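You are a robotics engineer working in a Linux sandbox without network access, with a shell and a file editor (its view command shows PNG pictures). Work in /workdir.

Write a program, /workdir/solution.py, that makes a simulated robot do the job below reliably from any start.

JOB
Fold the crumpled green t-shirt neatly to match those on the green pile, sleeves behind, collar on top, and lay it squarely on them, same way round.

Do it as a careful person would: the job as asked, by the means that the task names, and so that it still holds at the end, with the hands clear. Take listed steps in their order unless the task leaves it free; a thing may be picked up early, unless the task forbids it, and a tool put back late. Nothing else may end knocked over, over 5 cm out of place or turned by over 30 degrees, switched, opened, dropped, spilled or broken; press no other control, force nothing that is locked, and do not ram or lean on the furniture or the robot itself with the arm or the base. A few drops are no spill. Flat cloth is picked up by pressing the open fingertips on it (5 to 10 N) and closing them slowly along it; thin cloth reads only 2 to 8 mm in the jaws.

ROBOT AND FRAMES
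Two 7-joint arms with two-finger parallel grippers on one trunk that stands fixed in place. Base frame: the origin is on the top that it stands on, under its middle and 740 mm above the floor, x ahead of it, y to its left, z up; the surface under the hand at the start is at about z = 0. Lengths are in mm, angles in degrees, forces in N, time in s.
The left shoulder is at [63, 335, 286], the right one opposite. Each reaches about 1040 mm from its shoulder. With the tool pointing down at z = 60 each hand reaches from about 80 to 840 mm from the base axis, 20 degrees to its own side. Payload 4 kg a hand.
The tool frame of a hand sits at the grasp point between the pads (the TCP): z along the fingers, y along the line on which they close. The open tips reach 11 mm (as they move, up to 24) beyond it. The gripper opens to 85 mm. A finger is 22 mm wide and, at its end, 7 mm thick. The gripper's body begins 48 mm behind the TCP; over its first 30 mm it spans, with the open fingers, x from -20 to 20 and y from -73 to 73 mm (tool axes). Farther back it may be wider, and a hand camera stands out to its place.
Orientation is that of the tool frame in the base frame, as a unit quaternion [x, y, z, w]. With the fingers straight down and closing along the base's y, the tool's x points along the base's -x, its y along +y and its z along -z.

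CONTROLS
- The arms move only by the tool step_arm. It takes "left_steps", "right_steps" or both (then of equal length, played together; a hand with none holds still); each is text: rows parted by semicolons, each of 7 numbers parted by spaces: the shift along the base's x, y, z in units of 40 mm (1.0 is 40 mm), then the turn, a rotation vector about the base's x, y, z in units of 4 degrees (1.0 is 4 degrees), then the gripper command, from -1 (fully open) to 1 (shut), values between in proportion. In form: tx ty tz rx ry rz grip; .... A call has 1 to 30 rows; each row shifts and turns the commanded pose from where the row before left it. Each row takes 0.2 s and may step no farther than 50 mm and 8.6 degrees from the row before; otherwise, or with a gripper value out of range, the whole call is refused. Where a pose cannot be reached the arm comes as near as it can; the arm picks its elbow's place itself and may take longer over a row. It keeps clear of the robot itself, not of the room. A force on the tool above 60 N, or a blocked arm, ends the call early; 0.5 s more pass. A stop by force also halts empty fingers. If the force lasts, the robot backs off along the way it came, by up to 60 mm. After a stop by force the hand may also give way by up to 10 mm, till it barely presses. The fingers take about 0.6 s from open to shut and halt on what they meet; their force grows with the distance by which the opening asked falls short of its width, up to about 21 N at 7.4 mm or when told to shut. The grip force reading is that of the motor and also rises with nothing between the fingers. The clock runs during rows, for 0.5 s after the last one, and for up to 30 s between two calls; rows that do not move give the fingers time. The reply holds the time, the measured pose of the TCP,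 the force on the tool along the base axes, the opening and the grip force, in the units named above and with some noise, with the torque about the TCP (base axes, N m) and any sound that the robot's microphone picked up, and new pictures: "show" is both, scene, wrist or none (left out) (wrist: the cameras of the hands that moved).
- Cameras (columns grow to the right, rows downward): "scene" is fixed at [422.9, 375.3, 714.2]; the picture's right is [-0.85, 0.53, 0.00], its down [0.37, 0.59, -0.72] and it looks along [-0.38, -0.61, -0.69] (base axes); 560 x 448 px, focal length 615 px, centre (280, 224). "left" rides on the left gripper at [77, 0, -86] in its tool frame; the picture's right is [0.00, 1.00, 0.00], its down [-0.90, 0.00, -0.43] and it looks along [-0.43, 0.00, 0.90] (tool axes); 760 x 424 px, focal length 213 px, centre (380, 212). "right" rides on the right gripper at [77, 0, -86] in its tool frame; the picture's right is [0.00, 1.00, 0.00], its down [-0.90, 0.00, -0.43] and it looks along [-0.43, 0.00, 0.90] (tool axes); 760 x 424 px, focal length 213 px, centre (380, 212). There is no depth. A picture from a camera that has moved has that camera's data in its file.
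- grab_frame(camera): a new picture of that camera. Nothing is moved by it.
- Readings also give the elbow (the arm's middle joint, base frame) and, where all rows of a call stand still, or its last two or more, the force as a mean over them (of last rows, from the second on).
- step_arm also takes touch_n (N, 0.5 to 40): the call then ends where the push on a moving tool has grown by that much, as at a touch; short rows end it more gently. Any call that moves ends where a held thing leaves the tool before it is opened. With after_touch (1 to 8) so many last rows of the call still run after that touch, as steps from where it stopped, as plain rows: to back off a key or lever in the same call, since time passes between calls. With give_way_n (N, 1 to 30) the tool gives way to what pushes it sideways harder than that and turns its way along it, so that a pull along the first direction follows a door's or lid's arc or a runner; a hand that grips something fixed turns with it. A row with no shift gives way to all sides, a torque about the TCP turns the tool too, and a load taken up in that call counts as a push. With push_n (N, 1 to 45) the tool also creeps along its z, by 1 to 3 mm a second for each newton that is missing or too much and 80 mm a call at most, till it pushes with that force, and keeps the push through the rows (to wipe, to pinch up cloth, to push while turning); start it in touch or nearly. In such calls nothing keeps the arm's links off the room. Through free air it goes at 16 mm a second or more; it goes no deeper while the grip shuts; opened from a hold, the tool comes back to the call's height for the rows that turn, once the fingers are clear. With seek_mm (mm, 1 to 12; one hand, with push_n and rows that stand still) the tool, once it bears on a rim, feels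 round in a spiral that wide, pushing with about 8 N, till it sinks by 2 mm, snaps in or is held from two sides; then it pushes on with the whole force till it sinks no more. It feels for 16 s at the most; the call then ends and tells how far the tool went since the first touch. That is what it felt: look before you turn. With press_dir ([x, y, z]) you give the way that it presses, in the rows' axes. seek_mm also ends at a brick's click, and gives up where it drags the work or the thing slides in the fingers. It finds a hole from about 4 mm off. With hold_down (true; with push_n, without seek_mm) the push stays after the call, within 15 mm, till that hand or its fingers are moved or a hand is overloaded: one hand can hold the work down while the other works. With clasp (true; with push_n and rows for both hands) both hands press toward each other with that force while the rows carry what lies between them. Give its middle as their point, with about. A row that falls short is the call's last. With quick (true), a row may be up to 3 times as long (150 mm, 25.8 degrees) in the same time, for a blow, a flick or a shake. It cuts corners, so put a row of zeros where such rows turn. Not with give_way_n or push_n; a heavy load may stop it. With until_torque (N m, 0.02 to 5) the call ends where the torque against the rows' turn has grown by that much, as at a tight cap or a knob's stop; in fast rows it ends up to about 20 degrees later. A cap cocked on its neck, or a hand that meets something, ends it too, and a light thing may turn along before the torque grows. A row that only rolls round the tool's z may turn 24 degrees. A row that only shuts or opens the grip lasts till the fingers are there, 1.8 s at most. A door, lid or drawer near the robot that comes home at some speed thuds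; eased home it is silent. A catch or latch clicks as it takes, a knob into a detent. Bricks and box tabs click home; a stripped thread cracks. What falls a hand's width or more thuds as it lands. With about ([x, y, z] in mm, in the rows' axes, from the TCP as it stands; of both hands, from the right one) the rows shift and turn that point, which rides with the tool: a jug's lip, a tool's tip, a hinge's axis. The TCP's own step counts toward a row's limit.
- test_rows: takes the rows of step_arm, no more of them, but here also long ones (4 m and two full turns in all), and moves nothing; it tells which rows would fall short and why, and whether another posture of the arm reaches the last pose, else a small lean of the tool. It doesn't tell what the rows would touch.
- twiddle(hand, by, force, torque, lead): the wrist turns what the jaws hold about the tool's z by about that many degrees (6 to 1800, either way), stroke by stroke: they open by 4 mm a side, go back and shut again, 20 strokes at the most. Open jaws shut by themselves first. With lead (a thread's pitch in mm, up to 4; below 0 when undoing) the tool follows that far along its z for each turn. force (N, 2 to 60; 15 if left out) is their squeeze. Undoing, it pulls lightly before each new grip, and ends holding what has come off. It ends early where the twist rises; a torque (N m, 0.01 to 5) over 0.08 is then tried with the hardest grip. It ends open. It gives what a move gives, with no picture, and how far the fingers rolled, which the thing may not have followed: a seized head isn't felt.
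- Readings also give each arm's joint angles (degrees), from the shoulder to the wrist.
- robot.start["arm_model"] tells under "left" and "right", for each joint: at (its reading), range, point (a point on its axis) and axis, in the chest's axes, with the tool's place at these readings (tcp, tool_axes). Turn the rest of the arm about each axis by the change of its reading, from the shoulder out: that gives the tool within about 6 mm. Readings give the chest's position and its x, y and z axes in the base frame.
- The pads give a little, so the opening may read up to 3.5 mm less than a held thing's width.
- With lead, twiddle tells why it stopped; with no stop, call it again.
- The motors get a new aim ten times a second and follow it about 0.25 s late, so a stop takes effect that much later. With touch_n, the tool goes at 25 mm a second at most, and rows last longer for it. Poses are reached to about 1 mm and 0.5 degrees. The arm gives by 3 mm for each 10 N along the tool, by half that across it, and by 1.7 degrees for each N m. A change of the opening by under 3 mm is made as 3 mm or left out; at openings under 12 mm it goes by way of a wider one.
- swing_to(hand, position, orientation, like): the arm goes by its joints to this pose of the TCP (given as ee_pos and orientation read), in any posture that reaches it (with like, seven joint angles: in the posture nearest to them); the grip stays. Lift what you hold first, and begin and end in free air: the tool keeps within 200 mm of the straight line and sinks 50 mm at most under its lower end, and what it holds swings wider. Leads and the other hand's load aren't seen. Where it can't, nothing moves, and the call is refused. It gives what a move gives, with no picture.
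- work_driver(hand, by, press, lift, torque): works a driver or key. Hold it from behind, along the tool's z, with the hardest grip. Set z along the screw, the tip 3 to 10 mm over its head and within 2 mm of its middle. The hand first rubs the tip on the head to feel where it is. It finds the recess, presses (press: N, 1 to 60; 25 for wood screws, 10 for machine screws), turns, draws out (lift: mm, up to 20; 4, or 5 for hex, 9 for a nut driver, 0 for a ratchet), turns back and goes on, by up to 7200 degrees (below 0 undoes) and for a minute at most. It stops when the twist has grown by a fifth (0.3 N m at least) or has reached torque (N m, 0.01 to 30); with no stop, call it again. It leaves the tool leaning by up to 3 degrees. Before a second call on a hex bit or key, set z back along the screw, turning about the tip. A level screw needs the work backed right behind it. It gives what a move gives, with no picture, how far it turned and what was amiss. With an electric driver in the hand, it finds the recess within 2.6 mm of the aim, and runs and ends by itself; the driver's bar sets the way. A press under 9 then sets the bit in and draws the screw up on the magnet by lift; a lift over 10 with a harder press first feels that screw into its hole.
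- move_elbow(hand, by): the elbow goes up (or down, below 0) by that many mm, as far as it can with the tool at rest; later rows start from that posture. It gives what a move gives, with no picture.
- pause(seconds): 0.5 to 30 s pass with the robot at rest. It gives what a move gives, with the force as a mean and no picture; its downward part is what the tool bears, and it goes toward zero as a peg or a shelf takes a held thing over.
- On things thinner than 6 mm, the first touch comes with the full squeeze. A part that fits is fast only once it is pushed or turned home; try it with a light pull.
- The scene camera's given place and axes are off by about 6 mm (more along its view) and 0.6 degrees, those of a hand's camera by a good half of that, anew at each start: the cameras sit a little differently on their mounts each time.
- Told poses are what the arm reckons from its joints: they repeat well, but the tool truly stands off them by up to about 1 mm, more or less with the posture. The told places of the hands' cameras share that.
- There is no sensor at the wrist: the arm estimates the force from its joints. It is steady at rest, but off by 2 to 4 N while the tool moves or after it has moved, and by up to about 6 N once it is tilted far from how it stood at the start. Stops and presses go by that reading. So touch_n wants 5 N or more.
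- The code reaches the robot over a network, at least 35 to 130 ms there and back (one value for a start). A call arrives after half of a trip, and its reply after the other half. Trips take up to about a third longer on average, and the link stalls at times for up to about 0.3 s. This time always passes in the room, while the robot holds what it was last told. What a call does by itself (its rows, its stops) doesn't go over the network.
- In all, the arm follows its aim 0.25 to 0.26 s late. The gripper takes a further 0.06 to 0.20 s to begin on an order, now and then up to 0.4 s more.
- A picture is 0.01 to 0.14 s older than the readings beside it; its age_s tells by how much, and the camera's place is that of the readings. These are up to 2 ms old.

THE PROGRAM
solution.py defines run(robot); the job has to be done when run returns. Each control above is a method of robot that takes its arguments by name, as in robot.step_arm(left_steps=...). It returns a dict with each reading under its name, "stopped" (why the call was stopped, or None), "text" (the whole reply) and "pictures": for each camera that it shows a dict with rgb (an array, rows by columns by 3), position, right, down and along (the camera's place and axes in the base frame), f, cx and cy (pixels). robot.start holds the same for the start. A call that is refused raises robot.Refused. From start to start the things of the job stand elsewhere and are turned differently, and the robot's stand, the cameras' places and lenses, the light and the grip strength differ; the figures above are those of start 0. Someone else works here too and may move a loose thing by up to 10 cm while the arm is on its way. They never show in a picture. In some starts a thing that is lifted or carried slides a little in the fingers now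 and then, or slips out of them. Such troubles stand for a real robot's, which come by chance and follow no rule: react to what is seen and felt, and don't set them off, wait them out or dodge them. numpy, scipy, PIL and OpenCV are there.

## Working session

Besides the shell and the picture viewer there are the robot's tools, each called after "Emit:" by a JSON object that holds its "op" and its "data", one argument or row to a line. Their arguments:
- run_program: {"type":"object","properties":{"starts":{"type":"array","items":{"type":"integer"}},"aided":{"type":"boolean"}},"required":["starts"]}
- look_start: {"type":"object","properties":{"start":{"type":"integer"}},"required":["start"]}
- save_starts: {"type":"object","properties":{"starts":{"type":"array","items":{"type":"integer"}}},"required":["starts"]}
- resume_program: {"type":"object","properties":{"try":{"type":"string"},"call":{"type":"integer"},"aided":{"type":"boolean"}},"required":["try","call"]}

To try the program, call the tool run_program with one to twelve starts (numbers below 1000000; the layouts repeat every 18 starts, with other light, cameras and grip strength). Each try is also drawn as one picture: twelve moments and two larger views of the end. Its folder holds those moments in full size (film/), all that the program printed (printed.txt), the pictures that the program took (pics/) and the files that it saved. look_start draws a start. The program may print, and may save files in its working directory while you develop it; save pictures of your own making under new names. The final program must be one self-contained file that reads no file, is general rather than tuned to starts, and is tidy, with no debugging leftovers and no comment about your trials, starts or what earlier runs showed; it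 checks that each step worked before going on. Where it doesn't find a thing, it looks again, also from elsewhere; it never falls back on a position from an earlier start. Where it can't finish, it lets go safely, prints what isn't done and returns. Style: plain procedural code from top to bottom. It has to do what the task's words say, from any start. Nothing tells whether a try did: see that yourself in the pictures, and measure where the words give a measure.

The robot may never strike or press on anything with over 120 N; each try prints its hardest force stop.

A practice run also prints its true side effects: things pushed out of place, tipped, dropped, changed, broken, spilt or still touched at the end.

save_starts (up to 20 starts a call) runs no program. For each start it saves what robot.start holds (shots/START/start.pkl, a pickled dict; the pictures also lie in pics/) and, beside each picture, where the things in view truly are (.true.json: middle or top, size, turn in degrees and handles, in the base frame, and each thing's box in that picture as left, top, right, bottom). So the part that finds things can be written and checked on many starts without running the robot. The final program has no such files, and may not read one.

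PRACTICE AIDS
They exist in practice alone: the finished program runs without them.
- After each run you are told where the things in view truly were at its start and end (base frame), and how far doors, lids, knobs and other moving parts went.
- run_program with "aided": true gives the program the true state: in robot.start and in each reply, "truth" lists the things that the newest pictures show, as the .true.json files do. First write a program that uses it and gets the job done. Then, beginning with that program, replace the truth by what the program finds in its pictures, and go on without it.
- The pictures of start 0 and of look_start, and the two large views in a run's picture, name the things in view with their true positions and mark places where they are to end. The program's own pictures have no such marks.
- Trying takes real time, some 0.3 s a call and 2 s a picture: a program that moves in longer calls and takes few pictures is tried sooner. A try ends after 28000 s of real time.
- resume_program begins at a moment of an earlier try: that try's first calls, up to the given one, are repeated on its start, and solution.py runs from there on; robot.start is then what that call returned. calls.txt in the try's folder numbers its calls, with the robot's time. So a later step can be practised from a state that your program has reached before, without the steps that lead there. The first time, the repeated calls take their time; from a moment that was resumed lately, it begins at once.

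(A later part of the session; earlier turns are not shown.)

View /workdir/v/a.png

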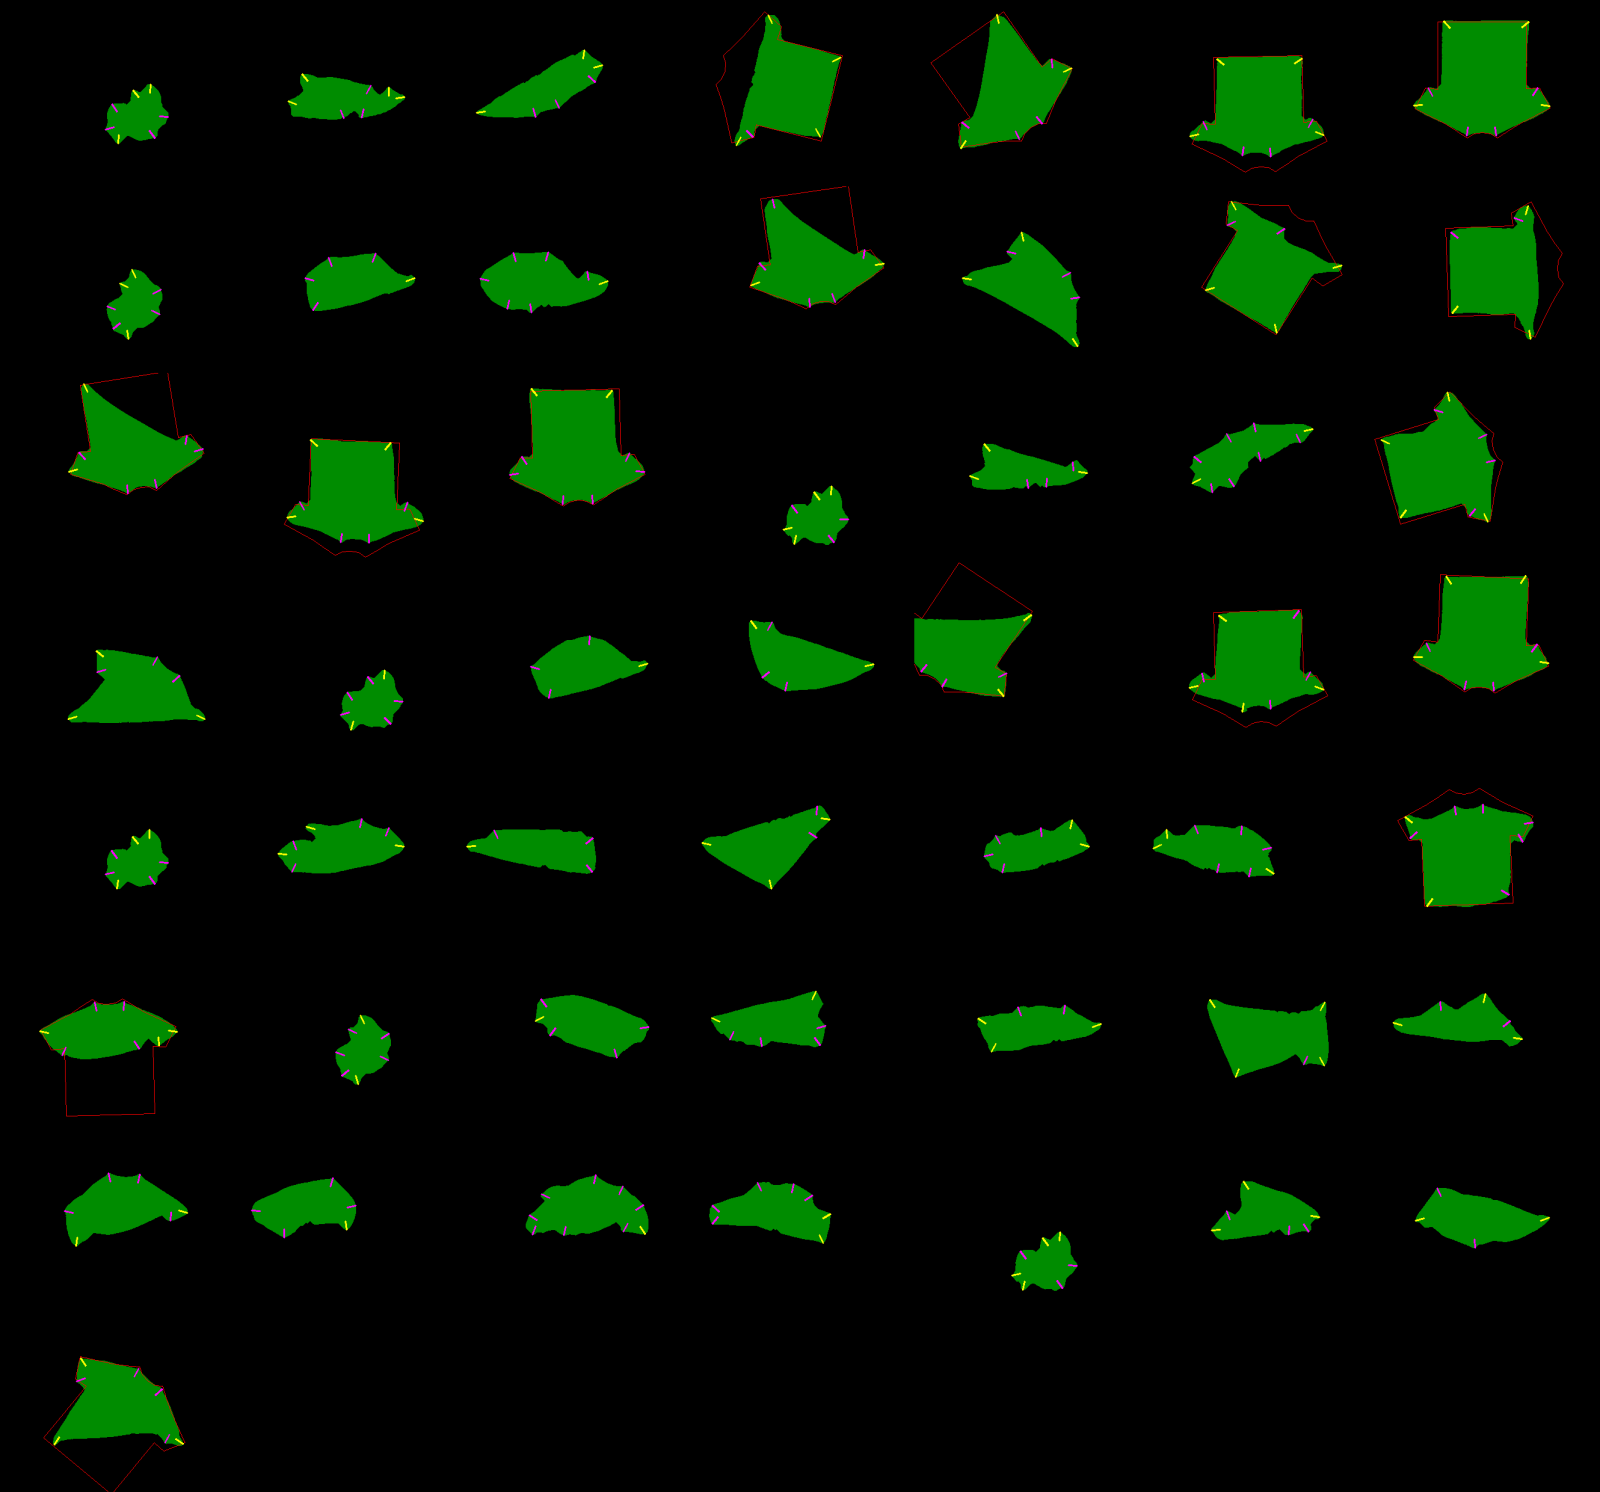

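Emit:
{"op": "run_program", "data": {
  "starts": [1,3,4,12],
  "aided": true
}}

```text
start 1: the program ran to its end; ended at 2723 s after 1052 calls; force stops 0; side effects: pressed on wally- with the arm or base; picture: runs/042_start1/film.png
truly, at the start (base frame, mm): green t-shirt middle [280.0, -36.0, 22.0], its own corners (two of the hem, then the upper outer ends) [[221.0, -77.0, 17.0], [226.0, -46.0, 2.0], [281.0, -64.0, 1.0], [234.0, 71.0, 1.0]], the middle of its top edge [316.0, -22.0, 4.0], 23% lying open; folded purple t-shirt middle [554.0, -296.0, 30.0], turned -89.0 degrees; folded green t-shirt middle [284.0, -432.0, 51.0], turned -90.0 degrees; folded purple t-shirt middle [560.0, -302.0, 10.0], turned -91.0 degrees; folded green t-shirt middle [279.0, -431.0, 30.0], turned -89.0 degrees; folded green t-shirt middle [285.0, -437.0, 10.0], turned -91.0 degrees; peg basket middle [575.0, 260.0, 25.0], turned -90.0 degrees
truly, at the end (base frame, mm): green t-shirt middle [357.0, -26.0, 12.0], its own corners (two of the hem, then the upper outer ends) [[261.0, 4.0, 8.0], [269.0, -62.0, 6.0], [332.0, 18.0, 16.0], [333.0, -63.0, 11.0]], the middle of its top edge [260.0, -33.0, 2.0], 27% lying open; folded green t-shirt middle [284.0, -432.0, 51.0], turned -90.0 degrees; folded purple t-shirt middle [554.0, -296.0, 30.0], turned -89.0 degrees; folded green t-shirt middle [279.0, -431.0, 30.0], turned -89.0 degrees; folded green t-shirt middle [285.0, -437.0, 10.0], turned -91.0 degrees; folded purple t-shirt middle [560.0, -302.0, 10.0], turned -91.0 degrees; guest tray middle [305.0, 480.0, 13.0], turned -90.0 degrees; peg basket middle [575.0, 260.0, 25.0], turned -90.0 degrees
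Starting over: stopped in row 2 (right hand): the arm was blocked; the commanded pose is now the measured one
Starting over: stopped in row 12 (left hand): the held thing left the tool; the commanded pose is now the measured one
Starting over: the shirt could not be spread
Starting over: a pose was out of reach
Starting over: the arms could not get where they had to
Starting over: the cloth slipped out of the fingers
Starting over: stopped in row 2 (right hand): the arm was blocked; the commanded pose is now the measured one
Starting over: stopped in row 2 (right hand): the arm was blocked (upper arm on something outside); the commanded pose is now the measured one
Not done: the shirt is not folded on the pile.

start 3: the program ran to its end; ended at 616 s after 215 calls; force stops 2, the hardest at 60 N; side effects: pressed on wall switch rocker1 with the arm or base; picture: runs/042_start3/film.png
truly, at the start (base frame, mm): green t-shirt middle [262.0, 4.0, 22.0], its own corners (two of the hem, then the upper outer ends) [[230.0, -61.0, 17.0], [219.0, -31.0, 2.0], [277.0, -21.0, 1.0], [170.0, 75.0, 1.0]], the middle of its top edge [287.0, 33.0, 4.0], 23% lying open; folded purple t-shirt middle [554.0, -196.0, 30.0], turned -89.0 degrees; peg basket middle [575.0, 360.0, 25.0], turned -90.0 degrees; folded purple t-shirt middle [560.0, -202.0, 10.0], turned -91.0 degrees; folded green t-shirt middle [284.0, -332.0, 51.0], turned -90.0 degrees; folded green t-shirt middle [279.0, -331.0, 30.0], turned -89.0 degrees; folded green t-shirt middle [285.0, -337.0, 10.0], turned -91.0 degrees; guest tray middle [305.0, 580.0, 13.0], turned -90.0 degrees
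truly, at the end (base frame, mm): green t-shirt middle [397.0, 0.0, 5.0], its own corners (two of the hem, then the upper outer ends) [[348.0, 38.0, 2.0], [210.0, -159.0, 4.0], [240.0, 147.0, 12.0], [642.0, -36.0, 14.0]], the middle of its top edge [478.0, 130.0, 2.0], 71% lying open; folded green t-shirt middle [284.0, -332.0, 51.0], turned -90.0 degrees; folded purple t-shirt middle [554.0, -196.0, 30.0], turned -89.0 degrees; folded green t-shirt middle [279.0, -331.0, 30.0], turned -89.0 degrees; folded green t-shirt middle [285.0, -337.0, 10.0], turned -91.0 degrees; folded purple t-shirt middle [560.0, -202.0, 10.0], turned -91.0 degrees; guest tray middle [305.0, 580.0, 13.0], turned -90.0 degrees; peg basket middle [575.0, 360.0, 25.0], turned -90.0 degrees
Starting over: stopped in row 2 (right hand): the force on the tool passed its limit at 60 N (the readings are from after the stop); the commanded pose is now the measured one
Starting over: stopped in row 2 (right hand): the force on the tool passed its limit at 60 N (the readings are from after the stop); the commanded pose is now the measured one
Starting over: the arms could not get where they had to
Starting over: the arms could not get where they had to
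Starting over: the arms could not get where they had to
Starting over: the arms could not get where they had to
Starting over: the arms could not get where they had to
Starting over: the arms could not get where they had to
Not done: the shirt is not folded on the pile.

start 4: the program ran to its end; ended at 522 s after 201 calls; force stops 0; side effects: none; picture: runs/042_start4/film.png
truly, at the start (base frame, mm): green t-shirt middle [207.0, -274.0, 22.0], its own corners (two of the hem, then the upper outer ends) [[143.0, -309.0, 17.0], [152.0, -278.0, 2.0], [205.0, -303.0, 1.0], [174.0, -163.0, 1.0]], the middle of its top edge [245.0, -265.0, 4.0], 23% lying open; folded green t-shirt middle [284.0, -632.0, 51.0], turned -90.0 degrees; folded green t-shirt middle [279.0, -631.0, 30.0], turned -89.0 degrees; folded green t-shirt middle [285.0, -637.0, 10.0], turned -91.0 degrees; folded purple t-shirt middle [554.0, -496.0, 30.0], turned -89.0 degrees; folded purple t-shirt middle [560.0, -502.0, 10.0], turned -91.0 degrees; peg basket middle [575.0, 60.0, 25.0], turned -90.0 degrees
truly, at the end (base frame, mm): green t-shirt middle [254.0, -664.0, 64.0], its own corners (two of the hem, then the upper outer ends) [[334.0, -580.0, 91.0], [363.0, -695.0, 88.0], [229.0, -633.0, 77.0], [181.0, -681.0, 85.0]], the middle of its top edge [256.0, -742.0, 55.0], 31% lying open; folded green t-shirt middle [311.0, -625.0, 51.0], turned -97.0 degrees; folded green t-shirt middle [305.0, -624.0, 30.0], turned -96.0 degrees; folded green t-shirt middle [309.0, -630.0, 10.0], turned -99.0 degrees; folded purple t-shirt middle [554.0, -496.0, 30.0], turned -89.0 degrees; folded purple t-shirt middle [560.0, -502.0, 10.0], turned -91.0 degrees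; guest tray middle [305.0, 280.0, 13.0], turned -90.0 degrees; guest soap middle [315.0, 492.0, 26.0], turned -94.0 degrees; guest soap middle [225.0, 460.0, 26.0], turned -99.0 degrees; guest soap middle [315.0, 556.0, 26.0], turned -84.0 degrees; guest soap middle [225.0, 524.0, 26.0], turned -89.0 degrees; peg basket middle [575.0, 60.0, 25.0], turned -90.0 degrees; guest soap middle [225.0, 588.0, 26.0], turned -79.0 degrees
Starting over: the shirt does not lie face up on the pile
Starting over: the fingers did not catch the cloth
Starting over: the fingers did not catch the cloth
Starting over: the fingers did not catch the cloth
Starting over: the fingers did not catch the cloth
Starting over: the fingers did not catch the cloth
Starting over: the fingers did not catch the cloth
Starting over: the fingers did not catch the cloth
Not done: the shirt is not folded on the pile.

start 12: the program ran to its end; ended at 1911 s after 800 calls; force stops 3, the hardest at 60 N; side effects: none; picture: runs/042_start12/film.png
truly, at the start (base frame, mm): green t-shirt middle [209.0, 19.0, 22.0], its own corners (two of the hem, then the upper outer ends) [[149.0, -22.0, 17.0], [155.0, 10.0, 2.0], [210.0, -10.0, 1.0], [165.0, 127.0, 1.0]], the middle of its top edge [245.0, 31.0, 4.0], 24% lying open; folded purple t-shirt middle [554.0, -146.0, 30.0], turned -89.0 degrees; peg basket middle [575.0, 410.0, 25.0], turned -90.0 degrees; folded purple t-shirt middle [560.0, -152.0, 10.0], turned -91.0 degrees; folded green t-shirt middle [284.0, -282.0, 51.0], turned -90.0 degrees; folded green t-shirt middle [279.0, -281.0, 30.0], turned -89.0 degrees; folded green t-shirt middle [285.0, -287.0, 10.0], turned -91.0 degrees; guest tray middle [305.0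, 630.0, 13.0], turned -90.0 degrees
truly, at the end (base frame, mm): green t-shirt middle [447.0, 123.0, 7.0], its own corners (two of the hem, then the upper outer ends) [[406.0, 160.0, 2.0], [643.0, 261.0, 10.0], [353.0, 310.0, 1.0], [424.0, -110.0, 13.0]], the middle of its top edge [302.0, 81.0, 2.0], 65% lying open; folded green t-shirt middle [284.0, -282.0, 51.0], turned -90.0 degrees; folded purple t-shirt middle [554.0, -146.0, 30.0], turned -89.0 degrees; folded green t-shirt middle [279.0, -281.0, 30.0], turned -89.0 degrees; folded purple t-shirt middle [560.0, -152.0, 10.0], turned -91.0 degrees; folded green t-shirt middle [285.0, -287.0, 10.0], turned -91.0 degrees; peg basket middle [575.0, 410.0, 25.0], turned -90.0 degrees; guest tray middle [305.0, 630.0, 13.0], turned -90.0 degrees
Starting over: stopped in row 2 (left hand): the force on the tool passed its limit at 60 N (the readings are from after the stop); the commanded pose is now the measured one
Starting over: the hands cannot reach the edge that is to be folded
Starting over: the shirt could not be spread
Starting over: the shirt could not be spread
Starting over: the shirt could not be spread
Starting over: the fingers did not catch the cloth
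Starting over: stopped in row 2 (left hand): the force on the tool passed its limit at 60 N (the readings are from after the stop); the commanded pose is now the measured one
Starting over: stopped in row 2 (left hand): the force on the tool passed its limit at 60 N (the readings are from after the stop); the commanded pose is now the measured one
Not done: the shirt is not folded on the pile.
```

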